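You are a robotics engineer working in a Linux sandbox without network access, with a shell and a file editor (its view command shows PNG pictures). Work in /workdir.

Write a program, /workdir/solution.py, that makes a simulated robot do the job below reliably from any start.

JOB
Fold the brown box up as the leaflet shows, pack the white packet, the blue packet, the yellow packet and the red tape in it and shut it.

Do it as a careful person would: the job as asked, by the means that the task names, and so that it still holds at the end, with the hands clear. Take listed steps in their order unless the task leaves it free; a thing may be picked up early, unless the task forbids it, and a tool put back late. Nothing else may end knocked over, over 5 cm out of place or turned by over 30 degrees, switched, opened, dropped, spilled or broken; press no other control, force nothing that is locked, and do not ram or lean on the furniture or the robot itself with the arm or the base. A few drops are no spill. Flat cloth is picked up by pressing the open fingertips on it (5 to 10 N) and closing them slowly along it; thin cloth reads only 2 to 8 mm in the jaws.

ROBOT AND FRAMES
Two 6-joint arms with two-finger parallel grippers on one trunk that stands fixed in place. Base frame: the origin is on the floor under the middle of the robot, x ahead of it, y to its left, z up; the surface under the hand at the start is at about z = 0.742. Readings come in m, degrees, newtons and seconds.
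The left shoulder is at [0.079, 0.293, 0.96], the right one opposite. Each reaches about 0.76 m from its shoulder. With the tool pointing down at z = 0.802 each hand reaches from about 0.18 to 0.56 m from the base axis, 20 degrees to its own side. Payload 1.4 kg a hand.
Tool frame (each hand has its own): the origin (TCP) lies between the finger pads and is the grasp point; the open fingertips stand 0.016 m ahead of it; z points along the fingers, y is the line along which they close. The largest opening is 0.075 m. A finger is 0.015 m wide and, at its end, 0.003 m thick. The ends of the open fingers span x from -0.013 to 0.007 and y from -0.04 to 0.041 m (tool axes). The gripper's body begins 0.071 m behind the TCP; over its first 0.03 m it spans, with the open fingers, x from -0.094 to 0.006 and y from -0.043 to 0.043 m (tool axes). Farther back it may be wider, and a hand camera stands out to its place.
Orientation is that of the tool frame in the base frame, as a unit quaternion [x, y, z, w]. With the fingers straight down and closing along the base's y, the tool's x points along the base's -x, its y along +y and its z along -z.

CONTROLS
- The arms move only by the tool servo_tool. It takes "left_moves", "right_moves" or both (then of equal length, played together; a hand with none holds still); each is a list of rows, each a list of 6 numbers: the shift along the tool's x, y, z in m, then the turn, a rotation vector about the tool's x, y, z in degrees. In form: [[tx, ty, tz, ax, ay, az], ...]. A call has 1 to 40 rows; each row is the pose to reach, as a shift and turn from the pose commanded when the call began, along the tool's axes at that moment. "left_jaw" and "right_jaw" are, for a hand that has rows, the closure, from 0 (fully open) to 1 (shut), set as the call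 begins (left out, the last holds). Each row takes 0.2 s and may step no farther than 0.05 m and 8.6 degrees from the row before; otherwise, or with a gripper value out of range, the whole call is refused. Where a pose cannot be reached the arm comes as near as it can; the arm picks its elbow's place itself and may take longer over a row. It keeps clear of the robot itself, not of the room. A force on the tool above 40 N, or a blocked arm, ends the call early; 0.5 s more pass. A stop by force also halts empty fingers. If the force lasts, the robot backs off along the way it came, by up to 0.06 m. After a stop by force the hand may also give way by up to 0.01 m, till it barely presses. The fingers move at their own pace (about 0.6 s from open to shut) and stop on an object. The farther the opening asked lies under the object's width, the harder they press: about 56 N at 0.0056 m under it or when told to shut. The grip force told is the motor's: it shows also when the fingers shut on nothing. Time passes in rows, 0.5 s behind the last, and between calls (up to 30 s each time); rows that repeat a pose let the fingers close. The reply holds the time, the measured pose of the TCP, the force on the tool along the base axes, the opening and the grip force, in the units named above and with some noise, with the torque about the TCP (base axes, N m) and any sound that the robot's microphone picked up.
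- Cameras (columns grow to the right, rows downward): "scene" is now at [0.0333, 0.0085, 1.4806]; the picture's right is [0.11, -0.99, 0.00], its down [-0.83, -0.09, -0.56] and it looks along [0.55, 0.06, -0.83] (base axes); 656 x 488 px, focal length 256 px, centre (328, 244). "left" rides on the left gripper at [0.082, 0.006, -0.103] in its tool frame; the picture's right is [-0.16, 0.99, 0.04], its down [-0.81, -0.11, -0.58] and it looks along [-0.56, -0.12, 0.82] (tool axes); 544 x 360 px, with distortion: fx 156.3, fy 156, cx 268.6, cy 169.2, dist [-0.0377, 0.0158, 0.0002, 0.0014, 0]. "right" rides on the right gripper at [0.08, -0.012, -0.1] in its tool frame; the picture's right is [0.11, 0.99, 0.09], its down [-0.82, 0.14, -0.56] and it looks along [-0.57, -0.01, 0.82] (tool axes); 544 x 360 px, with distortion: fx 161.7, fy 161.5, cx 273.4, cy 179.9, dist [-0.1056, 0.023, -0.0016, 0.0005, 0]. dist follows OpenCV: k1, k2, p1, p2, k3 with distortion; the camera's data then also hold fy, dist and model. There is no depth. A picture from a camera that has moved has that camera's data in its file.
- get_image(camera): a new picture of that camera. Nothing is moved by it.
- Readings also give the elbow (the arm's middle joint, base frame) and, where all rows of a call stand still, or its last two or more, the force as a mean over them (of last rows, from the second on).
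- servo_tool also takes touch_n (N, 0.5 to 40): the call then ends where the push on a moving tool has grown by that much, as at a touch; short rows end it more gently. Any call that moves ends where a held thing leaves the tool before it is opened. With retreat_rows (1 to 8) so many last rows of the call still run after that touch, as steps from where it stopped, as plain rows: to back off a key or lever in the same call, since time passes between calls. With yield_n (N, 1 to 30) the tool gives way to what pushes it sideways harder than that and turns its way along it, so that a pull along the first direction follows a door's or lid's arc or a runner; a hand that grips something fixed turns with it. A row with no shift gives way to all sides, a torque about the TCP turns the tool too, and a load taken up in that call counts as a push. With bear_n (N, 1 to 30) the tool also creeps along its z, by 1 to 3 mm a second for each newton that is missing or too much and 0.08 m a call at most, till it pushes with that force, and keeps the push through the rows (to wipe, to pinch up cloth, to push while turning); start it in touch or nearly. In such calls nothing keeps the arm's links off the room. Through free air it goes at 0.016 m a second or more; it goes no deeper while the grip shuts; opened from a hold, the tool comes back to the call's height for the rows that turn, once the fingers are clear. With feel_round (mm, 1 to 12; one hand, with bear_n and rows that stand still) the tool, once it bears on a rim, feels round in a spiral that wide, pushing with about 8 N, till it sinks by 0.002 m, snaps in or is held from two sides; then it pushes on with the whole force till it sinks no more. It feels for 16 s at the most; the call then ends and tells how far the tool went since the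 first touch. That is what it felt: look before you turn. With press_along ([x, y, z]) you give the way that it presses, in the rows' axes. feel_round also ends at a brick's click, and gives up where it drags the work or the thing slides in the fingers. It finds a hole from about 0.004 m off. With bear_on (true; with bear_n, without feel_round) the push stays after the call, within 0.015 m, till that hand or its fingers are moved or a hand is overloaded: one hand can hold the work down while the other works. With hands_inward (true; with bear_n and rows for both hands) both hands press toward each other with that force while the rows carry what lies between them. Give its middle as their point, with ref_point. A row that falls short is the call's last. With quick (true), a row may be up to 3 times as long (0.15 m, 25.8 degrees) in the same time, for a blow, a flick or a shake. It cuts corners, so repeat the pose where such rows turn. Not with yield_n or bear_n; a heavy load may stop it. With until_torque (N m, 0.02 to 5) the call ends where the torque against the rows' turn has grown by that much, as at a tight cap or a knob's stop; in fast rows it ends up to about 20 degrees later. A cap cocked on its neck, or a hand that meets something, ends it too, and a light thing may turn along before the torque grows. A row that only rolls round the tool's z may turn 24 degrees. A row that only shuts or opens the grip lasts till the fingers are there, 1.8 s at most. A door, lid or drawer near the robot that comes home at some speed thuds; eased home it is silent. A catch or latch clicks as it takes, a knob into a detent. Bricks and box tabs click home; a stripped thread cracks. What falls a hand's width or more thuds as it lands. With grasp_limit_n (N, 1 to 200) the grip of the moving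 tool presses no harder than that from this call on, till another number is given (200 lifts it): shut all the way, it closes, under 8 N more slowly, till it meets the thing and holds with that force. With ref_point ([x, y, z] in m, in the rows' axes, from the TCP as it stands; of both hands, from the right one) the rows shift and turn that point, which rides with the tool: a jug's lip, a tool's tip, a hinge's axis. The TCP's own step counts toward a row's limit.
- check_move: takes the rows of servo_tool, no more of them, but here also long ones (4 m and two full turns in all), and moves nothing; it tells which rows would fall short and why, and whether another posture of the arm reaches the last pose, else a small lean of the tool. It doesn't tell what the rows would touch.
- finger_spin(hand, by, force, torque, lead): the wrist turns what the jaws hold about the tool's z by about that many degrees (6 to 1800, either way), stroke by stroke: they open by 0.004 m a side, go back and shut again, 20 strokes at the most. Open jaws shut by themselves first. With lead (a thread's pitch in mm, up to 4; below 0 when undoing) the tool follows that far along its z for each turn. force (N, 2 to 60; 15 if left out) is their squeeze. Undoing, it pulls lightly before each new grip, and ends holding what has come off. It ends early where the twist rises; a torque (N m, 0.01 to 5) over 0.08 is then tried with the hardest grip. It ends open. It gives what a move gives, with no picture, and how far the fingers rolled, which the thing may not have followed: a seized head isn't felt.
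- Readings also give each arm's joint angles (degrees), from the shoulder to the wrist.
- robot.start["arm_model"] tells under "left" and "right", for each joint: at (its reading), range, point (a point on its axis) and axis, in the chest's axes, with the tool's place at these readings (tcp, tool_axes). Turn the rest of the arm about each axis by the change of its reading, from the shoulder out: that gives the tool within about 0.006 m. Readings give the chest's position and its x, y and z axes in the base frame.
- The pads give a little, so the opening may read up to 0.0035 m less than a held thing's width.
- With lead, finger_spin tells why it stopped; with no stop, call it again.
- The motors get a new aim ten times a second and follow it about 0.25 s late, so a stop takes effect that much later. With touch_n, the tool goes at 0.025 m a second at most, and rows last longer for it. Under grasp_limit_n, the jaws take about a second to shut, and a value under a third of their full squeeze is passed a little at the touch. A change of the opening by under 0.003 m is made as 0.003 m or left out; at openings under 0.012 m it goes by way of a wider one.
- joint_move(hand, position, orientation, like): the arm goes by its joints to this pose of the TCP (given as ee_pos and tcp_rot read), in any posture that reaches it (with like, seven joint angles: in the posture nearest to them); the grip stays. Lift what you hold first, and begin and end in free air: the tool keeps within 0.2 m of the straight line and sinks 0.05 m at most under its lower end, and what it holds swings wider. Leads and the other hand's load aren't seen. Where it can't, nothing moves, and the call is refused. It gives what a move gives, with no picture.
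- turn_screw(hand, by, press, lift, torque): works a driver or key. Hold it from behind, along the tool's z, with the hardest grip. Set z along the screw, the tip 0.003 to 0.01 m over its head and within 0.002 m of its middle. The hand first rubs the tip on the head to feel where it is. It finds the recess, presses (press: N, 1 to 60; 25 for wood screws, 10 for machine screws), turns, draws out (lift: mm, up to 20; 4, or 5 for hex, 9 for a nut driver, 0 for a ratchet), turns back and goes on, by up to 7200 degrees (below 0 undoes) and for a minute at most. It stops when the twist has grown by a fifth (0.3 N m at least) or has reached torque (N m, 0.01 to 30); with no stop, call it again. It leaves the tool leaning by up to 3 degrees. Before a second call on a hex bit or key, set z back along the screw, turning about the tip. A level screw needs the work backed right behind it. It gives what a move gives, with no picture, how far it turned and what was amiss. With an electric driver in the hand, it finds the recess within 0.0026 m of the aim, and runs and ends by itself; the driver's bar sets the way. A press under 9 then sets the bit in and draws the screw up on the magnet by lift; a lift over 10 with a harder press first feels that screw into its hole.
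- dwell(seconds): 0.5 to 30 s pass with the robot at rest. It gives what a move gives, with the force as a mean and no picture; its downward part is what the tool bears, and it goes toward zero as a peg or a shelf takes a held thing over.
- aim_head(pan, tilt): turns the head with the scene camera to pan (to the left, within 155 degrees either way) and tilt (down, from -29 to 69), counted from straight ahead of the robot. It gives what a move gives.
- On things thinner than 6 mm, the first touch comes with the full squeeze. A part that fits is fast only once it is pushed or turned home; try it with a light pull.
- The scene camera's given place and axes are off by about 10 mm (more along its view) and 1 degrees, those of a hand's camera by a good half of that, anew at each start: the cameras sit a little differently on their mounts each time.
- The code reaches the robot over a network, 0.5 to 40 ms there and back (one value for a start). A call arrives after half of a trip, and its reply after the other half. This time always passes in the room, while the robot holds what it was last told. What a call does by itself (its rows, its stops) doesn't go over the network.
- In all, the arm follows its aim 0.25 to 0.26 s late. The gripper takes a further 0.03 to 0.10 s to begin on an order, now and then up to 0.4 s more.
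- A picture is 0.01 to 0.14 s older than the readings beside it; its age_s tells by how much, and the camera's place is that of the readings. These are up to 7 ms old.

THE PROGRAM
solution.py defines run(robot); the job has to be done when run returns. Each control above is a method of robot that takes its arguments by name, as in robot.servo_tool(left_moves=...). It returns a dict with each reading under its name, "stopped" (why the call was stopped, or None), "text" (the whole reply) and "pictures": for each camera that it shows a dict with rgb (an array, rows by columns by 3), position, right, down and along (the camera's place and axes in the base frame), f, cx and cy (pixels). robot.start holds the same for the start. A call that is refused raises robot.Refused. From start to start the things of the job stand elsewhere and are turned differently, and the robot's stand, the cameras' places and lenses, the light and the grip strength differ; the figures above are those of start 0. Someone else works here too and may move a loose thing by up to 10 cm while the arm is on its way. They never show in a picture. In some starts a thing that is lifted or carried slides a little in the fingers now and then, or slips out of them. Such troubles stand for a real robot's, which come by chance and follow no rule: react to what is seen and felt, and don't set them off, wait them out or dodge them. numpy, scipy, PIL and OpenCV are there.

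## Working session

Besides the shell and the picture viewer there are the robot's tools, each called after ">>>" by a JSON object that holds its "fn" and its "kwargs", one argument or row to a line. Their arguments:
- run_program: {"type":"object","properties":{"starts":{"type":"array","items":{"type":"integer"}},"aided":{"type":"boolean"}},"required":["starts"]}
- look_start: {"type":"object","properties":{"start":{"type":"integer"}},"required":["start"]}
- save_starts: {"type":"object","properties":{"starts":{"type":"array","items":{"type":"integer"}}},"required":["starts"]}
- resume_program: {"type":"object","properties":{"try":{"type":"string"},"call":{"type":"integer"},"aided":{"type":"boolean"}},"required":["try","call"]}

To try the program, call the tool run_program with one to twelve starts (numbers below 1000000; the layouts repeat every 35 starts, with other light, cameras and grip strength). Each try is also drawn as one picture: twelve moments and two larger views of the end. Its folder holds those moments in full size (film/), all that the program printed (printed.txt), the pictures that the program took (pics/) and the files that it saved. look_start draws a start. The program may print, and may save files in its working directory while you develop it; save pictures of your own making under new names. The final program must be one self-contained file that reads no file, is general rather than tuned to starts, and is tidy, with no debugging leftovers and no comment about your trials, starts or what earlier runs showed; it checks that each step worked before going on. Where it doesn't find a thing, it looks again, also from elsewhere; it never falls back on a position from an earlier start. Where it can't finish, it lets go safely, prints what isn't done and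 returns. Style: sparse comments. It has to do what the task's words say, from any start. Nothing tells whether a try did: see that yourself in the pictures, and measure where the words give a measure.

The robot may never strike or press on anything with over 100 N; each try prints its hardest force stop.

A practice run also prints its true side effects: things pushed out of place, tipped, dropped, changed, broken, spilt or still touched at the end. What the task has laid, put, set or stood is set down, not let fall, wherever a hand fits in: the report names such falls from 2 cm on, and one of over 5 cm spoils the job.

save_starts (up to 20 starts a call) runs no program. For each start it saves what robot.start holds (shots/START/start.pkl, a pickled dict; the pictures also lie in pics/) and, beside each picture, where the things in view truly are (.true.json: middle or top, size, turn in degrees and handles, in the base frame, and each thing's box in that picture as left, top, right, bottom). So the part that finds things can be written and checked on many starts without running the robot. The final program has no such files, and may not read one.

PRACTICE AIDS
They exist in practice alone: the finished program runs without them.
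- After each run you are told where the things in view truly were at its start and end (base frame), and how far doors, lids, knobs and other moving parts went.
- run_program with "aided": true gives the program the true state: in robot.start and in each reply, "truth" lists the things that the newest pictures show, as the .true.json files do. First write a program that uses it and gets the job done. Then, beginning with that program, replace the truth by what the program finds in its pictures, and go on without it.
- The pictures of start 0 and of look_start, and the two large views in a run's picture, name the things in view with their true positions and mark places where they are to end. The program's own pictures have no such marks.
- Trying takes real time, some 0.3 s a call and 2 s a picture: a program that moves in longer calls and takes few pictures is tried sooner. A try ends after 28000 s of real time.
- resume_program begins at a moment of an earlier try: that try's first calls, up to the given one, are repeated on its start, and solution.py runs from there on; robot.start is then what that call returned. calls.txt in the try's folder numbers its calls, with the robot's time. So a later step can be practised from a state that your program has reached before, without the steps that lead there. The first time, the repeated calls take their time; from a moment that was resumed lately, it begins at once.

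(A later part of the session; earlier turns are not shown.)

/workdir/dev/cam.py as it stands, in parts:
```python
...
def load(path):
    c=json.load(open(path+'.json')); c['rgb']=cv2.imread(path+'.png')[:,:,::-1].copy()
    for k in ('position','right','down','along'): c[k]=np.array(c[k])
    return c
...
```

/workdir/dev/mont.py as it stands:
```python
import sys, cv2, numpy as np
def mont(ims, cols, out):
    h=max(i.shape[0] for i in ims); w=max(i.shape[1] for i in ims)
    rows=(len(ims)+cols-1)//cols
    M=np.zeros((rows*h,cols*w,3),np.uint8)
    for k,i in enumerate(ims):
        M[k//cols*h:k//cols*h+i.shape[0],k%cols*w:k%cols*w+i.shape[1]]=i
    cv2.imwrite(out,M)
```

View /workdir/view/a.png

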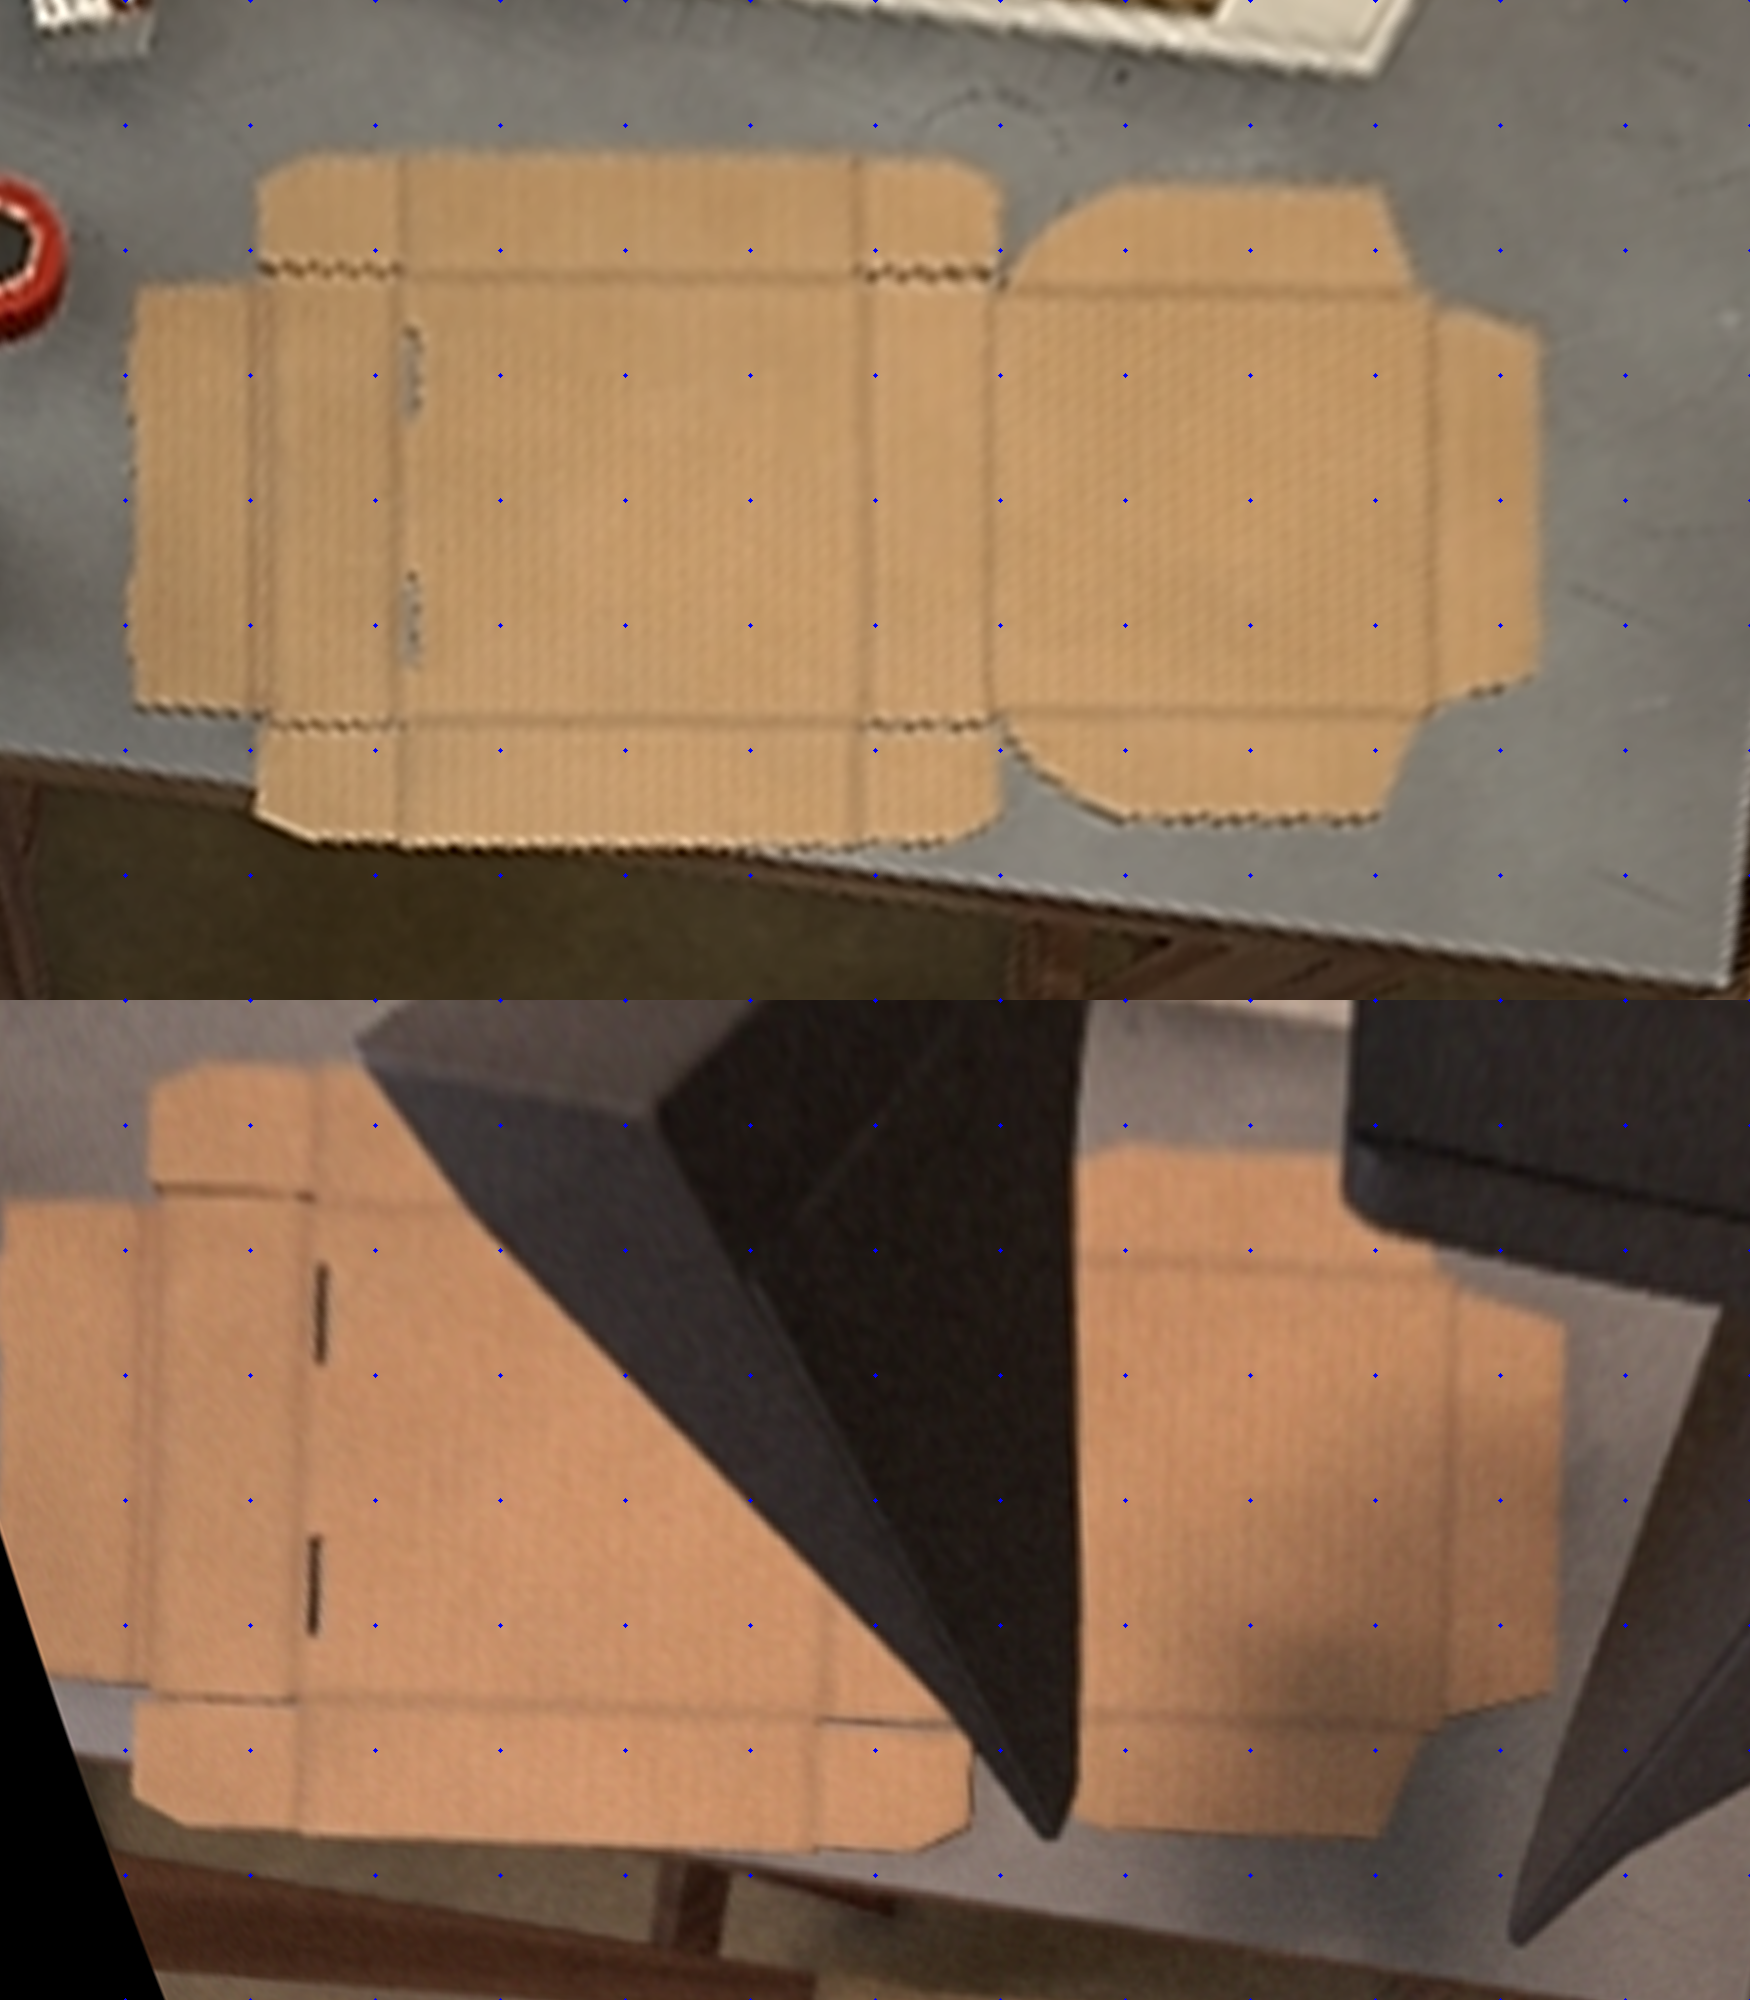

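```bash
cd /workdir; pip list 2>/dev/null | head -30; which gcc g++ cc
cat > dev/kin.py <<'E'
import numpy as np
from scipy.spatial.transform import Rotation

UP = np.array([0.0, 0.0, 1.0])


def unit(v):
    v = np.asarray(v, float)
    return v / np.linalg.norm(v)


def turn(vector):
    """Rotation matrix of a rotation vector (radians)."""
    x, y, z = vector
    angle = np.sqrt(x * x + y * y + z * z)
    if angle < 1e-12:
        return np.eye(3)
    k = np.array([[0, -z, y], [z, 0, -x], [-y, x, 0]]) / angle
    return np.eye(3) + np.sin(angle) * k + (1 - np.cos(angle)) * k @ k


def turn_vector(matrix):
    return Rotation.from_matrix(matrix).as_rotvec()


def frame(position=(0, 0, 0), axes=np.eye(3)):
    pose = np.eye(4)
    pose[:3, :3], pose[:3, 3] = axes, position
    return pose


def invert(pose):
    return frame(-pose[:3, :3].T @ pose[:3, 3], pose[:3, :3].T)


def apply(pose, points):
    return np.asarray(points, float) @ pose[:3, :3].T + pose[:3, 3]


def about(point, axis, degrees):
    """The motion that turns about a line."""
    axes = turn(np.asarray(axis, float) * np.radians(degrees))
    return frame(point - axes @ point, axes)


def nudge(six):
    return frame(six[:3], turn(six[3:6]))


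def blend(a, b, share):
    spin = turn_vector(a[:3, :3].T @ b[:3, :3])
    return frame(a[:3, 3] + share * (b[:3, 3] - a[:3, 3]), a[:3, :3] @ turn(share * spin))


def gap(a, b):
    """Distance (m) and angle (degrees) between two poses."""
    cosine = (np.trace(a[:3, :3].T @ b[:3, :3]) - 1) / 2
    return np.linalg.norm(a[:3, 3] - b[:3, 3]), np.degrees(np.arccos(np.clip(cosine, -1, 1)))
E
python3 -c "
import pickle,sys,numpy as np
sys.path.insert(0,'dev')
from kin import *
np.set_printoptions(precision=4,suppress=True,linewidth=200)
for i in (0,1,2,3):
  s=pickle.load(open(f'shots/{i}/start.pkl','rb'))
  for h in ('left','right'):
    m=s['arm_model'][h]; q=np.array([0,0,0,90,90,90,0.])
    T=np.eye(4); pts=[];ax=[]
    for j in (0,1,3,4,5,6):
        pts.append(apply(T,m['point'][j])); ax.append(T[:3,:3]@m['axis'][j])
        T=T@about(np.array(m['point'][j]),unit(m['axis'][j]),q[j]-m['at'][j])
    print(i,h,np.array(pts).ravel(),apply(T,m['tcp']))
    if i==0: print(np.array(ax).ravel(), (T[:3,:3]@np.array(m['tool_axes']).T).ravel(),(T[:3,:3]@np.array(m['tool_axes'])).ravel())
"
```

```text
0 left [ 0.06    0.3    -0.0409  0.08    0.3     0.      0.08    0.2999  0.264   0.3251  0.3     0.3239  0.3646  0.3     0.25    0.325   0.3     0.2146] [0.281  0.3    0.0836]
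[ 0.      0.     -1.      0.      1.      0.      0.      1.     -0.      0.      1.     -0.      1.     -0.     -0.      0.      0.0001  1.    ] [-1.     -0.     -0.     -0.      1.     -0.0001  0.     -0.0001 -1.    ] [-1.     -0.      0.0044 -0.0001  1.     -0.0001 -0.0044 -0.0001 -1.    ]
0 right [ 0.06   -0.3    -0.0409  0.08   -0.3     0.      0.08   -0.2999  0.264   0.325  -0.2999  0.324   0.3645 -0.3     0.25    0.325  -0.3     0.2147] [ 0.281  -0.3     0.0837]
[ 0.      0.      1.      0.      0.9999  0.      0.      0.9999  0.      0.      0.9999  0.     -1.      0.0001 -0.0001  0.0001 -0.     -1.    ] [-1.      0.0001  0.0001  0.0001  1.     -0.     -0.0001 -0.0001 -1.    ] [-1.      0.0001  0.0045  0.0001  1.     -0.0001 -0.0045 -0.0001 -1.    ]
1 left [ 0.06    0.3    -0.0409  0.08    0.3     0.      0.08    0.3     0.264   0.325   0.3     0.324   0.3645  0.3     0.25    0.325   0.3     0.2147] [0.281  0.3    0.0837]
1 right [ 0.06   -0.3    -0.0409  0.08   -0.3     0.      0.08   -0.3     0.264   0.325  -0.3     0.324   0.3645 -0.3     0.25    0.325  -0.2999  0.2147] [ 0.281  -0.2999  0.0837]
2 left [ 0.06    0.3    -0.0409  0.08    0.2999  0.      0.08    0.2999  0.264   0.325   0.2999  0.324   0.3645  0.3     0.25    0.325   0.3     0.2147] [0.281  0.3    0.0837]
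2 right [ 0.06   -0.3    -0.0409  0.08   -0.3     0.      0.08   -0.3     0.264   0.3251 -0.3     0.324   0.3645 -0.2999  0.25    0.325  -0.3     0.2147] [ 0.2809 -0.3     0.0837]
3 left [ 0.06    0.3    -0.0409  0.08    0.2999  0.      0.08    0.2999  0.264   0.325   0.2999  0.324   0.3645  0.3     0.2499  0.325   0.3     0.2147] [0.281  0.3    0.0837]
3 right [ 0.06   -0.3    -0.0409  0.08   -0.3     0.      0.08   -0.3     0.264   0.3249 -0.3     0.324   0.3646 -0.3     0.25    0.325  -0.3     0.2147] [ 0.2811 -0.3     0.0837]which: no gcc in (/usr/local/sbin:/usr/local/bin:/usr/sbin:/usr/bin:/sbin:/bin)
which: no g++ in (/usr/local/sbin:/usr/local/bin:/usr/sbin:/usr/bin:/sbin:/bin)
which: no cc in (/usr/local/sbin:/usr/local/bin:/usr/sbin:/usr/bin:/sbin:/bin)
```

```bash
cd /workdir; cat > dev/arm0.py <<'E'
from kin import *

JOINTS = [0, 1, 3, 4, 5, 6]
SQUARE = np.array([0.0, 0.0, 90.0, 90.0, 90.0, 0.0])


class Chain:
    """The kinematics of one arm, in the base frame."""

    def __init__(self, model, chest):
        self.range = np.array(model["range"])[JOINTS]
        self.points, self.axes = [], []
        pose = frame(chest)
        for j, angle in zip(JOINTS, SQUARE):
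            point, axis = np.array(model["point"][j]), unit(model["axis"][j])
            self.points.append(apply(pose, point))
            self.axes.append(np.round(pose[:3, :3] @ axis))
            pose = pose @ about(point, axis, angle - model["at"][j])
        self.tool = frame(apply(pose, model["tcp"]), np.round(pose[:3, :3] @ np.array(model["tool_axes"]).T))
        self.wrist = np.array([*self.points[3][:2], self.points[4][2]])

    def links(self, angles):
        poses, pose = [], np.eye(4)
        for point, axis, angle in zip(self.points, self.axes, angles - SQUARE):
            pose = pose @ about(point, axis, angle)
            poses.append(pose)
        return poses

    def forward(self, angles):
        return self.links(angles)[-1] @ self.tool

    def inverse(self, pose):
        """Joint angles for a tool pose, and their least distance from a limit (degrees)."""
        foot, shoulder, elbow, fore = self.points[:4]
        motion = pose @ invert(self.tool)
        wrist = apply(motion, self.wrist) - foot
        heading = np.arctan2(wrist[1], wrist[0])
        m = turn(-heading * UP) @ motion[:3, :3]
        pitch, lean, roll = np.arctan2(m[0, 2], m[2, 2]), -np.arcsin(np.clip(m[1, 2], -1, 1)), np.arctan2(m[1, 0], m[1, 1])
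        drop = fore[2] - self.wrist[2]
        out = np.hypot(*wrist[:2]) + drop * np.sin(pitch) - (shoulder - foot)[0]
        high = wrist[2] + drop * np.cos(pitch) - (shoulder - foot)[2]
        upper, lower, span = np.linalg.norm(elbow - shoulder), np.linalg.norm(fore - elbow), np.hypot(out, high)
        cosine = (span ** 2 - upper ** 2 - lower ** 2) / (2 * upper * lower)
        bend = np.arccos(np.clip(cosine, -1, 1))
        first = np.arctan2(out, high) - np.arctan2(lower * np.sin(bend), upper + lower * np.cos(bend))
        second = bend + np.arctan2((fore - elbow)[2], (fore - elbow)[0])
        angles = np.degrees([heading * self.axes[0][2], first, second, np.pi + pitch - first - second,
                             np.pi / 2 + lean * self.axes[4][0], roll * self.axes[5][2]])
        stretch = np.degrees(bend) - 15 - 200 * max(cosine - 1, 0)
        return angles, min(np.min(angles - self.range[:, 0]), np.min(self.range[:, 1] - angles), stretch)
E
cat > dev/build.py <<'E'
import sys,re
out=[]
for f in sys.argv[1:]:
    t=open(f'/workdir/dev/{f}.py').read()
    t=re.sub(r'(?m)^from \w+ import \*\n','',t)
    out.append(t.strip('\n'))
open('/workdir/solution.py','w').write('\n\n\n'.join(out)+'\n')
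E
cat > dev/x_cal.py <<'E'
from arm0 import *
import pickle, json, os
def run(robot):
    s=robot.start
    print(os.getcwd(), os.path.exists('/workdir/dev/kin.py'))
    ch={h:Chain(s['arm_model'][h],s['chest position']) for h in ('left','right')}
    rd=lambda r,h: frame(r[h+'_ee_pos'],Rotation.from_quat(r[h+'_tcp_rot']).as_matrix())
    C={h:rd(s,h) for h in ch}
    def go(h,T):
        q0,q1=ch[h].inverse(C[h])[0],ch[h].inverse(T)[0]
        n=int(np.abs(q1-q0).sum()/7+3)
        P=[ch[h].forward(q0+(q1-q0)*k/n) for k in range(1,n+1)]
        P2=[]; last=C[h]
        for p in P:
            d,a=gap(last,p)
            if d>0.045: P2.append(blend(last,p,.5))
            P2.append(p); last=p
        P=P2+[T,T]
        while P:
            part,P=P[:40],P[40:]
            rel=[invert(C[h])@p for p in part]
            r=robot.servo_tool(**{h+'_moves':[list(x[:3,3])+list(np.degrees(turn_vector(x[:3,:3]))) for x in rel]})
            C[h]=part[-1]
            if r['stopped'] or 'reach' in r['text']: print('!!',r['text']); C[h]=rd(r,h)
        print(h,np.round((rd(r,h)[:3,3]-T[:3,3])*1000,1),round(gap(rd(r,h),T)[1],2))
        return r
    b=[t for t in s['truth'] if t['name']=='brown box'][0]
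    D=np.diag([-1.,1,-1])
    park={'left':frame([0.2,0.5,1.0],D),'right':frame([0.18,-0.52,1.0],D)}
    for h in ch: go(h,park[h])
    robot.aim_head(pan=-15,tilt=58)
    data=[('scene',None,robot.get_image(camera='scene')['pictures']['scene'])]
    rng=np.random.default_rng(1)
    for h in ch:
        k=0
        while k<16:
            p=np.array(b['centre'])+[rng.uniform(-.1,.15),rng.uniform(-.2,.25),rng.uniform(.07,.16)]
            az=np.arctan2(*(p-ch[h].points[0])[1::-1])
            R=turn(az*UP)@turn([0,rng.uniform(-.9,.3),0])@turn([rng.uniform(-.7,.7),0,0])@turn([0,0,rng.uniform(-1.7,1.7)])@D
            T=frame(p,R)
            if ch[h].inverse(T)[1]<5: continue
            c=apply(invert(T),np.array(b['centre'])+[0,-.03,0])-[.08,0,-.1]
            if unit(c)@unit([-.2,0,1])<.85: continue
            if apply(T,[.08,0,-.1])[2]<b['centre'][2]+.10: continue
            r=go(h,T); k+=1
            data.append((h,{a:v for a,v in r.items() if a.startswith(h)},robot.get_image(camera=h)['pictures'][h]))
        go(h,park[h])
    pickle.dump((b,data),open('cal.pkl','wb'))
E
python3 dev/build.py kin arm0 x_cal; cd dev; python3 -c "
from arm0 import *
import pickle
s=pickle.load(open('../shots/0/start.pkl','rb'))
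for h in ('left','right'):
    c=Chain(s['arm_model'][h],s['chest position'])
    q=np.array([20,40,70,30,60,50.]); print(c.inverse(c.forward(q)))
    print(c.forward(np.array(s[h+'_joint angles'])[JOINTS])[:3,3],s[h+'_ee_pos'])
"
```

```text
(array([19.99709558, 40.01367585, 69.98040843, 30.00720033, 59.9981331 ,
       49.99743084]), np.float64(41.23747983837045))
[0.3526644  0.17901555 0.95221662] [0.3526, 0.1794, 0.952]
(array([19.99973807, 40.00337308, 69.98251194, 30.01423082, 59.99983163,
       49.99976831]), np.float64(41.220482146513255))
[ 0.30946644 -0.12466952  0.95256421] [0.3091, -0.1248, 0.9525]
```

>>> {"fn": "run_program", "kwargs": {
  "starts": [0,4,23],
  "aided": true
}}

```text
start 0: the program ran to its end; ended at 241 s after 75 calls; force stops 0; side effects: none; picture: runs/005_start0/film.png
truly, at the start (base frame, m): brown box middle [0.477, -0.112, 0.743], turned -168.0 degrees; white packet middle [0.636, 0.15, 0.753], turned -162.0 degrees; brown box inside top [0.477, -0.113, 0.745], turned -168.0 degrees; blue packet middle [0.384, 0.172, 0.752], turned 8.0 degrees; yellow packet middle [0.716, 0.172, 0.752], turned 163.0 degrees; red tape middle [0.513, 0.161, 0.751], turned -162.0 degrees; brown box right side middle [0.362, -0.136, 0.743], turned to 0.0 degrees (shut 90.0, open 0.0); brown box right front ear middle [0.337, -0.016, 0.743], turned to -0.0 degrees (shut 90.0, open 0.0); large buffing wheel middle [0.311, 0.322, 0.749], turned -113.0 degrees; brown box inner wall middle [0.44, 0.064, 0.743], turned to 0.0 degrees (shut 90.0, open 0.0); brown box right back ear middle [0.387, -0.255, 0.743], turned to 0.0 degrees (shut 90.0, open 0.0); brown box wall top middle [0.446, 0.036, 0.743], turned to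 -0.0 degrees (shut 90.0, open 0.0); small buffing wheel middle [0.431, 0.339, 0.749], turned -111.0 degrees; brown box front wall middle [0.451, 0.008, 0.743], turned to -0.0 degrees (shut 90.0, open 0.0); knurled nut middle [0.513, 0.301, 0.749], turned 61.0 degrees; medium buffing wheel middle [0.198, 0.311, 0.749], turned -28.0 degrees
truly, at the end (base frame, m): brown box middle [0.477, -0.112, 0.743], turned -168.0 degrees; white packet middle [0.636, 0.15, 0.753], turned -162.0 degrees; brown box inside top [0.477, -0.113, 0.745], turned -168.0 degrees; blue packet middle [0.384, 0.172, 0.752], turned 8.0 degrees; yellow packet middle [0.716, 0.172, 0.752], turned 163.0 degrees; red tape middle [0.513, 0.161, 0.751], turned -162.0 degrees; polishing case middle [0.274, 0.587, 0.779], turned -86.0 degrees; medium buffing wheel middle [0.198, 0.311, 0.749], turned -28.0 degrees; large buffing wheel middle [0.311, 0.322, 0.749], turned -113.0 degrees; white polish bar middle [0.463, 0.528, 0.754], turned -84.0 degrees; brown polish bar middle [0.468, 0.471, 0.754], turned -82.0 degrees; oil bottle middle [0.478, 0.419, 0.78], turned -70.0 degrees; small buffing wheel middle [0.431, 0.339, 0.749], turned -111.0 degrees; green polish bar middle [0.482, 0.585, 0.754], turned -76.0 degrees; brown box right lid wing middle [0.421, -0.371, 0.743], turned to 0.0 degrees (shut 90.0, open 0.0); wax tin middle [0.475, 0.672, 0.755], turned -41.0 degrees
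truly, parts that move: brown box right side turns from 90 (shut) to 0 (open) degrees: 0 at the start, 0 to 0 on the way, 0 at the end; brown box right front ear turns from 90 (shut) to 0 (open) degrees: -0 at the start, -0 to -0 on the way, -0 at the end; brown box inner wall turns from 90 (shut) to 0 (open) degrees: 0 at the start, 0 to 0 on the way, 0 at the end; brown box right back ear turns from 90 (shut) to 0 (open) degrees: 0 at the start, 0 to 0 on the way, 0 at the end; brown box wall top turns from 90 (shut) to 0 (open) degrees: -0 at the start, -0 to -0 on the way, -0 at the end; brown box front wall turns from 90 (shut) to 0 (open) degrees: -0 at the start, -0 to -0 on the way, -0 at the end; brown box back wall turns from 90 (shut) to 0 (open) degrees: -0 at the start, -0 to -0 on the way, -0 at the end; brown box right lid wing turns from 90 (shut) to 0 (open) degrees: 0 at the start, 0 to 0 on the way, 0 at the end
/workdir/runs/005_start0 True
left [1.2 2.4 0.3] 0.77
right [ 0.7 -1.8  0.1] 0.43
left [-1.2  2.2  1.7] 0.25
left [-0.7  1.1  2. ] 0.36
left [-1.6 -0.1 -3.2] 0.56
left [-0.5 -1.2  1.6] 0.76
left [-0.1  1.4 -1.7] 0.31
left [-0.4 -0.8  3.7] 0.44
left [ 0.1  0.5 -2.5] 0.57
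left [-1.  -0.6 -3.7] 0.46
left [-0.1  0.3  1. ] 0.34
left [-0.8 -0.4  0.7] 0.34
left [-0.1  0.8 -4.8] 0.54
left [-1.6 -0.6 -4.1] 0.69
left [ 0.1 -0.7  2.4] 0.88
left [-1.3 -0.9 -3.8] 0.53
left [ 0.8 -0.9 -0. ] 0.63
left [-1.2 -0.1 -3.4] 0.79
left [ 2.6  0.3 -0.6] 0.54
right [ 1.1 -2.2  1.2] 0.45
right [-0.9 -0.2 -2.1] 0.61
right [-0.1 -0.2  0.2] 0.36
right [ 1.2 -0.9 -1.2] 0.46
right [ 0.5 -0.1  1.6] 0.36
right [-0.7  0.9 -2.9] 0.59
right [ 0.4 -0.3 -1.6] 0.48
right [ 0.2 -0.5 -0.2] 0.34
right [ 0.3 -0.3 -0.7] 0.72
right [ 1.2 -1.5 -0.6] 0.4
right [ 1.1 -0.9  1.1] 0.26
right [-0.8 -1.  -3.8] 0.59
right [-1.4  0.9  0.9] 0.62
right [ 0.2 -0.4 -4.7] 0.81
right [ 0.1  1.8 -2.2] 0.44
right [ 0.  -0.6 -0.7] 0.7
right [ 0.9  0.5 -1.5] 0.54

start 4: the program ran to its end; ended at 241 s after 76 calls; force stops 0; side effects: none; picture: runs/005_start4/film.png
truly, at the start (base frame, m): brown box middle [0.393, -0.143, 0.75], turned 168.0 degrees; white packet middle [0.421, 0.098, 0.76], turned -165.0 degrees; brown box inside top [0.392, -0.144, 0.752], turned 168.0 degrees; blue packet middle [0.313, 0.122, 0.759], turned 141.0 degrees; yellow packet middle [0.442, 0.166, 0.759], turned -8.0 degrees; red tape middle [0.593, 0.143, 0.758], turned 104.0 degrees; knurled nut middle [0.405, 0.284, 0.756], turned 139.0 degrees; brown box right side middle [0.278, -0.118, 0.75], turned to 0.0 degrees (shut 90.0, open 0.0); oil bottle middle [0.404, 0.349, 0.787], turned -82.0 degrees; small buffing wheel middle [0.328, 0.301, 0.756], turned -99.0 degrees; brown box right front ear middle [0.304, 0.002, 0.75], turned to -0.0 degrees (shut 90.0, open 0.0); brown box front wall middle [0.418, -0.023, 0.75], turned to -0.0 degrees (shut 90.0, open 0.0); large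 buffing wheel middle [0.254, 0.286, 0.756], turned -91.0 degrees; brown box wall top middle [0.424, 0.005, 0.75], turned to -0.0 degrees (shut 90.0, open 0.0); brown box right back ear middle [0.253, -0.237, 0.75], turned to 0.0 degrees (shut 90.0, open 0.0); brown box inner wall middle [0.43, 0.033, 0.75], turned to 0.0 degrees (shut 90.0, open 0.0)
truly, at the end (base frame, m): brown box middle [0.393, -0.143, 0.75], turned 168.0 degrees; white packet middle [0.421, 0.098, 0.76], turned -165.0 degrees; brown box inside top [0.392, -0.144, 0.752], turned 168.0 degrees; blue packet middle [0.313, 0.122, 0.759], turned 141.0 degrees; yellow packet middle [0.442, 0.166, 0.759], turned -8.0 degrees; red tape middle [0.593, 0.143, 0.758], turned 104.0 degrees; polishing case middle [0.243, 0.525, 0.786], turned -91.0 degrees; brown box lid flap middle [0.319, -0.487, 0.75], turned to 0.0 degrees (shut 90.0, open 0.0); brown box right lid wing middle [0.237, -0.358, 0.75], turned to 0.0 degrees (shut 90.0, open 0.0); brown box lid middle [0.343, -0.377, 0.75], turned to 0.0 degrees (shut 90.0, open 0.0); large buffing wheel middle [0.254, 0.286, 0.756], turned -91.0 degrees; oil bottle middle [0.404, 0.349, 0.787], turned -82.0 degrees; green polish bar middle [0.433, 0.558, 0.761], turned -97.0 degrees; small buffing wheel middle [0.328, 0.301, 0.756], turned -99.0 degrees; brown polish bar middle [0.436, 0.437, 0.761], turned -100.0 degrees; white polish bar middle [0.477, 0.498, 0.761], turned -102.0 degrees
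truly, parts that move: brown box right side turns from 90 (shut) to 0 (open) degrees: 0 at the start, 0 to 0 on the way, 0 at the end; brown box right front ear turns from 90 (shut) to 0 (open) degrees: -0 at the start, -0 to -0 on the way, -0 at the end; brown box front wall turns from 90 (shut) to 0 (open) degrees: -0 at the start, -0 to -0 on the way, -0 at the end; brown box wall top turns from 90 (shut) to 0 (open) degrees: -0 at the start, -0 to -0 on the way, -0 at the end; brown box right back ear turns from 90 (shut) to 0 (open) degrees: 0 at the start, 0 to 0 on the way, 0 at the end; brown box inner wall turns from 90 (shut) to 0 (open) degrees: 0 at the start, 0 to 0 on the way, 0 at the end; brown box back wall turns from 90 (shut) to 0 (open) degrees: -0 at the start, -0 to -0 on the way, -0 at the end; brown box left side turns from 90 (shut) to 0 (open) degrees: 0 at the start, 0 to 0 on the way, 0 at the end
/workdir/runs/005_start4 True
left [-0.9  0.  -0.5] 0.54
right [-0.1 -0.9 -1.5] 0.43
left [-0.4 -1.5  2.4] 0.41
left [-0.6 -1.5  2.4] 0.5
left [ 0.9 -0.5 -1.9] 0.75
left [-0.3  0.6  1.5] 0.47
left [ 0.4 -0.9  1.2] 0.42
left [0.6 1.2 1.4] 0.33
left [-0.6  0.4 -3.2] 0.78
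left [ 0.  -1.2  2.1] 0.31
left [ 0.3 -1.2  0.7] 0.22
left [ 0.3  0.2 -2.1] 0.23
left [ 1.   0.  -3.8] 0.4
left [1.  1.  2.1] 0.32
left [ 0.4 -0.   2.7] 0.57
left [ 1.8 -0.3 -4.1] 0.49
left [-0.1  1.2 -5.5] 0.77
left [1.6 0.  1.6] 0.6
left [-0.4  1.8 -0.3] 0.26
right [0.1 0.  0.9] 0.37
right [-1.1  0.2 -0.9] 0.47
right [ 0.5 -0.  -0.4] 0.23
right [-2.5  2.6  0.7] 0.39
right [-0.  -1.1 -1.6] 0.79
right [-1.1 -2.1 -0.1] 0.22
right [-0.5 -1.4  1.7] 0.32
right [ 0.1 -0.4 -0. ] 0.22
right [-1.1 -1.5 -0.4] 0.51
right [ 1.5 -0.5  0.4] 0.47
right [0.6 0.3 0.8] 0.41
right [ 0.2 -1.4  0.1] 0.74
right [-0.5  0.7 -0.2] 0.42
right [ 0.1  0.2 -1.5] 0.72
right [ 0.9 -0.9  0.6] 0.42
right [ 0.5 -0.2  2.7] 0.58
right [ 1.7 -0.2 -1.3] 0.5

start 23: the program ran to its end; ended at 253 s after 78 calls; force stops 0; side effects: none; picture: runs/005_start23/film.png
truly, at the start (base frame, m): brown box middle [0.367, -0.153, 0.746], turned -175.0 degrees; white packet middle [0.596, 0.111, 0.756], turned -4.0 degrees; brown box inside top [0.367, -0.155, 0.748], turned -175.0 degrees; blue packet middle [0.346, 0.144, 0.755], turned 177.0 degrees; yellow packet middle [0.556, 0.225, 0.755], turned -113.0 degrees; red tape middle [0.447, 0.11, 0.754], turned -127.0 degrees; brown box back wall middle [0.377, -0.275, 0.746], turned to -0.0 degrees (shut 90.0, open 0.0); brown box right side middle [0.25, -0.163, 0.746], turned to 0.0 degrees (shut 90.0, open 0.0); brown box left side middle [0.483, -0.143, 0.746], turned to 0.0 degrees (shut 90.0, open 0.0); brown box right back ear middle [0.261, -0.284, 0.746], turned to 0.0 degrees (shut 90.0, open 0.0); brown box front wall middle [0.356, -0.031, 0.746], turned to -0.0 degrees (shut 90.0, open 0.0); brown box left back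 ear middle [0.494, -0.264, 0.746], turned to 0.0 degrees (shut 90.0, open 0.0); brown box wall top middle [0.354, -0.002, 0.746], turned to -0.0 degrees (shut 90.0, open 0.0); brown box right front ear middle [0.239, -0.041, 0.746], turned to -0.0 degrees (shut 90.0, open 0.0); brown box left front ear middle [0.473, -0.021, 0.746], turned to -0.0 degrees (shut 90.0, open 0.0); brown box inner wall middle [0.351, 0.026, 0.746], turned to 0.0 degrees (shut 90.0, open 0.0)
truly, at the end (base frame, m): brown box middle [0.367, -0.153, 0.746], turned -175.0 degrees; white packet middle [0.596, 0.111, 0.756], turned -4.0 degrees; brown box inside top [0.367, -0.155, 0.748], turned -175.0 degrees; blue packet middle [0.346, 0.144, 0.755], turned 177.0 degrees; yellow packet middle [0.556, 0.225, 0.755], turned -113.0 degrees; red tape middle [0.447, 0.11, 0.754], turned -127.0 degrees; polishing case middle [0.173, 0.536, 0.782], turned -86.0 degrees; white polish bar middle [0.349, 0.529, 0.757], turned -84.0 degrees; brown box right lid wing middle [0.281, -0.404, 0.746], turned to 0.0 degrees (shut 90.0, open 0.0); brown polish bar middle [0.355, 0.443, 0.757], turned -51.0 degrees; oil bottle middle [0.393, 0.378, 0.783], turned -79.0 degrees; green polish bar middle [0.387, 0.601, 0.757], turned -87.0 degrees; large buffing wheel middle [0.203, 0.3, 0.752], turned -86.0 degrees; brown box lid flap middle [0.397, -0.503, 0.746], turned to 0.0 degrees (shut 90.0, open 0.0); small buffing wheel middle [0.29, 0.288, 0.752], turned -67.0 degrees; knurled nut middle [0.365, 0.322, 0.752], turned 98.0 degrees
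truly, parts that move: brown box back wall turns from 90 (shut) to 0 (open) degrees: -0 at the start, -0 to -0 on the way, -0 at the end; brown box right side turns from 90 (shut) to 0 (open) degrees: 0 at the start, 0 to 0 on the way, 0 at the end; brown box left side turns from 90 (shut) to 0 (open) degrees: 0 at the start, 0 to 0 on the way, 0 at the end; brown box right back ear turns from 90 (shut) to 0 (open) degrees: 0 at the start, 0 to 0 on the way, 0 at the end; brown box front wall turns from 90 (shut) to 0 (open) degrees: -0 at the start, -0 to -0 on the way, -0 at the end; brown box left back ear turns from 90 (shut) to 0 (open) degrees: 0 at the start, 0 to 0 on the way, 0 at the end; brown box wall top turns from 90 (shut) to 0 (open) degrees: -0 at the start, -0 to -0 on the way, -0 at the end; brown box right front ear turns from 90 (shut) to 0 (open) degrees: -0 at the start, -0 to -0 on the way, -0 at the end
/workdir/runs/005_start23 True
left [-1.1  0.6  0.4] 0.88
right [-0.5 -1.7 -0.8] 0.62
left [0.5 0.9 1.1] 0.25
left [-2.1 -0.2  0.8] 0.52
left [ 0.2  0.3 -2.4] 0.62
left [-0.5 -0.7  2. ] 0.34
left [-2.6 -0.8 -3.3] 0.86
left [ 1.8 -0.6  2.5] 0.64
left [1.5 1.  2.2] 0.49
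left [-0.8  0.6 -2.9] 0.67
left [ 0.  -1.2  3. ] 0.68
left [-1.5 -0.1 -0.8] 0.41
left [-0.5  0.9 -1.2] 0.19
left [-0.3 -0.1 -3.1] 0.7
left [ 0.2 -0.   2.4] 0.92
left [-0.6  0.3  0.8] 0.54
left [ 0.2  1.1 -5.3] 0.78
left [-0.7 -0.1 -3.5] 0.62
left [ 2.8 -0.1 -1.3] 0.34
right [ 0.6 -0.8  1.2] 0.37
right [-0.3  0.2 -0.4] 0.44
right [-1.6 -0.1 -1.8] 0.76
right [1.8 1.  0.9] 0.51
right [-1.2  1.6  0.5] 0.39
right [-0.7 -0.3 -0.3] 0.59
right [-0.3 -0.9 -0.9] 0.24
right [-0.7 -0.7  0.3] 0.28
right [-0.2 -0.1 -1. ] 0.18
right [-1.1  0.3 -0.2] 0.4
right [ 0.8  0.  -0.7] 0.32
right [-1.8 -0.1  0.2] 0.28
right [-0.5  0.1  0.2] 0.82
right [-0.4  0.2  0.6] 0.44
right [-1.9  0.4 -2.1] 0.46
right [ 0.4 -0.6 -0.6] 0.5
right [-0.3  1.3 -1.9] 0.51
```

```bash
cd /workdir; ls runs runs/*start4
```

```text
runs:
004_start0
005_start0
005_start23
005_start4

runs/005_start4:
cal.pkl
calls.txt
film
film.png
pics
printed.txt
solution.py
```

```bash
cd /workdir/dev; cat > cal1.py <<'E'
from arm0 import *
import pickle, cv2, sys
from scipy.optimize import least_squares
from scipy import ndimage
from mont import mont
def proj(c,d):
    x=d[...,0]/d[...,2]; y=d[...,1]/d[...,2]
    if 'dist' in c:
        k1,k2,p1,p2,k3=c['dist']; r=x*x+y*y; s=1+k1*r+k2*r*r+k3*r**3
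        x,y=x*s+2*p1*x*y+p2*(r+2*x*x), y*s+p1*(r+2*y*y)+2*p2*x*y
    return np.stack([c['cx']+c['f']*x,c['cy']+c.get('fy',c['f'])*y],-1)
def campose(c):
    u,_,v=np.linalg.svd(np.stack([c['right'],c['down'],c['along']],1)); return frame(c['position'],u@v)
def boxpose(b): return frame([*b['centre'][:2],b['foot_top_z'][0]+.0015],turn(UP*np.radians(b['yaw'])))
HALF=np.array([[32,-205],[34,-208],[66,-208],[68,-205],[87,-205],[87,-154.5],[130,-154.5],[141,-133],[141,-93],[142.5,-93],[142.5,93],[141,93],[141,131],[130,151],[88,151],[112,168],[131,200],[131,307],[87,322],[85,330],[70,373]],float)
def samples(H,step=5):
    O=np.vstack([H,(H*[-1,1])[::-1]]); P=[];N=[];I=[]
    for i in range(len(O)):
        a,b=O[i],O[(i+1)%len(O)]; L=np.linalg.norm(b-a)
        if L<8: continue
        for t in (np.arange(int(L/step))+.5)/int(L/step):
            P.append([*(a+t*(b-a)),1.5]); N.append([(b-a)[1]/L,-(b-a)[0]/L,0]); I.append(i)
    return np.array(P)/1000,np.array(N),np.array(I)
def samp(im,uv): return cv2.remap(im,uv[...,0].astype(np.float32),uv[...,1].astype(np.float32),cv2.INTER_LINEAR,borderMode=cv2.BORDER_REPLICATE)
def inside(c,d,uv,m=4):
    h,w=c['rgb'].shape[:2]
    return (d[:,2]>0.02)&(np.hypot(d[:,0],d[:,1])<2.0*d[:,2])&(uv[:,0]>m)&(uv[:,0]<w-m)&(uv[:,1]>m)&(uv[:,1]<h-m)
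def fit(c,T,H=HALF):
    # T: box->camera
    im=c['rgb'].astype(np.float32)
    g=np.array([[x,y,0] for x in np.linspace(-.06,.06,9) for y in np.linspace(-.15,.3,30)])
    d=apply(T,g); uv=proj(c,d); ok=inside(c,d,uv); col=samp(im,uv[ok][None])[0]
    col=col[col.sum(1)>0.6*np.percentile(col.sum(1),85)]; card=np.median(col,0)
    f=(im[...,0]-im[...,2])/(card[0]-card[2])
    dark=cv2.morphologyEx((im.sum(2)<0.5*card.sum()).astype(np.uint8),cv2.MORPH_OPEN,np.ones((5,5),np.uint8))
    if 'mask' in c: dark=c['mask']
    dark=cv2.dilate(dark,np.ones((7,7),np.uint8)).astype(np.float32)
    P,N,I=samples(H)
    for rng in (30,25,16,10,6,3,2):
        d=apply(T,P); uv=proj(c,d); ok=inside(c,d,uv)
        t=proj(c,apply(T,P+np.cross(UP,N)*.001))-uv; t/=np.linalg.norm(t,axis=1)[:,None]
        n=t[:,::-1]*[1,-1]; n*=np.sign(((proj(c,apply(T,P+N*.001))-uv)*n).sum(1))[:,None]
        s=np.arange(-rng-2,rng+2.1,.5)
        pr=sum(samp(f,uv[:,None]+s[None,:,None]*n[:,None]+k*t[:,None]) for k in(-1,0,1))/3
        gr=-ndimage.gaussian_filter1d(pr,1.5,axis=1,order=1)[:,3:-3]*2; s=s[3:-3]
        k=np.clip(gr.argmax(1),1,len(s)-2); a=np.arange(len(k))
        y0,y1,y2=gr[a,k-1],gr[a,k],gr[a,k+1]
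        off=s[k]+.5*np.clip(.5*(y0-y2)/(y0-2*y1+y2-1e-9),-1,1)
        m=uv+off[:,None]*n
        ok&=(y1>.1)&(y1>=y0)&(y1>=y2)&(samp(dark,m[None])[0]<.01)
        if ok.sum()<30: return None
        res=lambda x:((proj(c,apply(nudge(x)@T,P[ok]))-m[ok])*n[ok]).sum(1)
        r=least_squares(lambda x:np.r_[res(x),x[:3]*rng*30],np.zeros(6),loss='cauchy',f_scale=max(rng/6,.4))
        T=nudge(r.x)@T
    e=res(np.zeros(6))
    return dict(T=T,P=P[ok],N=N[ok],m=m[ok],n=n[ok],e=e,I=I[ok])
if __name__=='__main__':
    ALL={}
    for st in (0,4,23):
        b,data=pickle.load(open(f'../runs/005_start{st}/cal.pkl','rb')); B=boxpose(b); ims=[]; out=[]
        masks={h:(np.percentile([c['rgb'][...,0] for k,_,c in data if k==h],92,axis=0)<105).astype(np.uint8) for h in('left','right')}
        for h,r,c in data:
            if h in masks: c['mask']=masks[h]
            F=fit(c,invert(campose(c))@B)
            if F is None: print('none'); continue
            im=c['rgb'][:,:,::-1].copy()
            for p in proj(c,apply(F['T'],F['P'])): cv2.circle(im,(int(round(p[0])),int(round(p[1]))),1,(0,255,0),-1)
            ims.append(im); out.append((h,r,c,F))
        print(st,' '.join(f"{len(F['e'])}:{np.median(abs(F['e'])):.2f}" for *_,F in out))
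        ALL[st]=(B,out)
        if st==4: mont([ims[i] for i in (1,2,3,18,19,20)],3,'../view/a.png')
    pickle.dump(ALL,open('cal1.pkl','wb'))
E
time python3 cal1.py
```

```text
0 270:0.08 250:0.11 250:0.18 296:0.13 137:0.10 263:0.14 139:0.08 225:0.13 255:0.18 189:0.15 201:0.14 192:0.15 215:0.12 159:0.18 164:0.09 183:0.11 209:0.16 106:0.08 111:0.10 142:0.09 182:0.11 140:0.14 175:0.11 106:0.09 169:0.17 143:0.10 111:0.12 180:0.12 236:0.15 100:0.09 125:0.09 236:0.15 201:0.17
4 277:0.10 261:0.11 97:0.08 235:0.11 121:0.11 248:0.12 196:0.16 235:0.11 129:0.07 224:0.11 238:0.14 260:0.21 200:0.19 207:0.18 184:0.14 211:0.14 179:0.16 181:0.18 169:0.11 161:0.09 134:0.15 186:0.16 187:0.08 116:0.09 105:0.12 121:0.11 164:0.13 127:0.08 206:0.20 194:0.15 150:0.09 121:0.15 131:0.12
23 272:0.09 233:0.11 93:0.07 192:0.08 202:0.12 114:0.08 216:0.12 95:0.12 226:0.13 132:0.08 219:0.12 210:0.15 209:0.15 139:0.20 135:0.12 154:0.17 196:0.12 186:0.16 126:0.08 167:0.10 158:0.11 157:0.15 186:0.12 229:0.10 99:0.10 82:0.11 133:0.12 174:0.10 120:0.07 215:0.16 129:0.12 127:0.14 145:0.08
real	0m5.592s
user	0m5.404s
sys	0m0.285s
```

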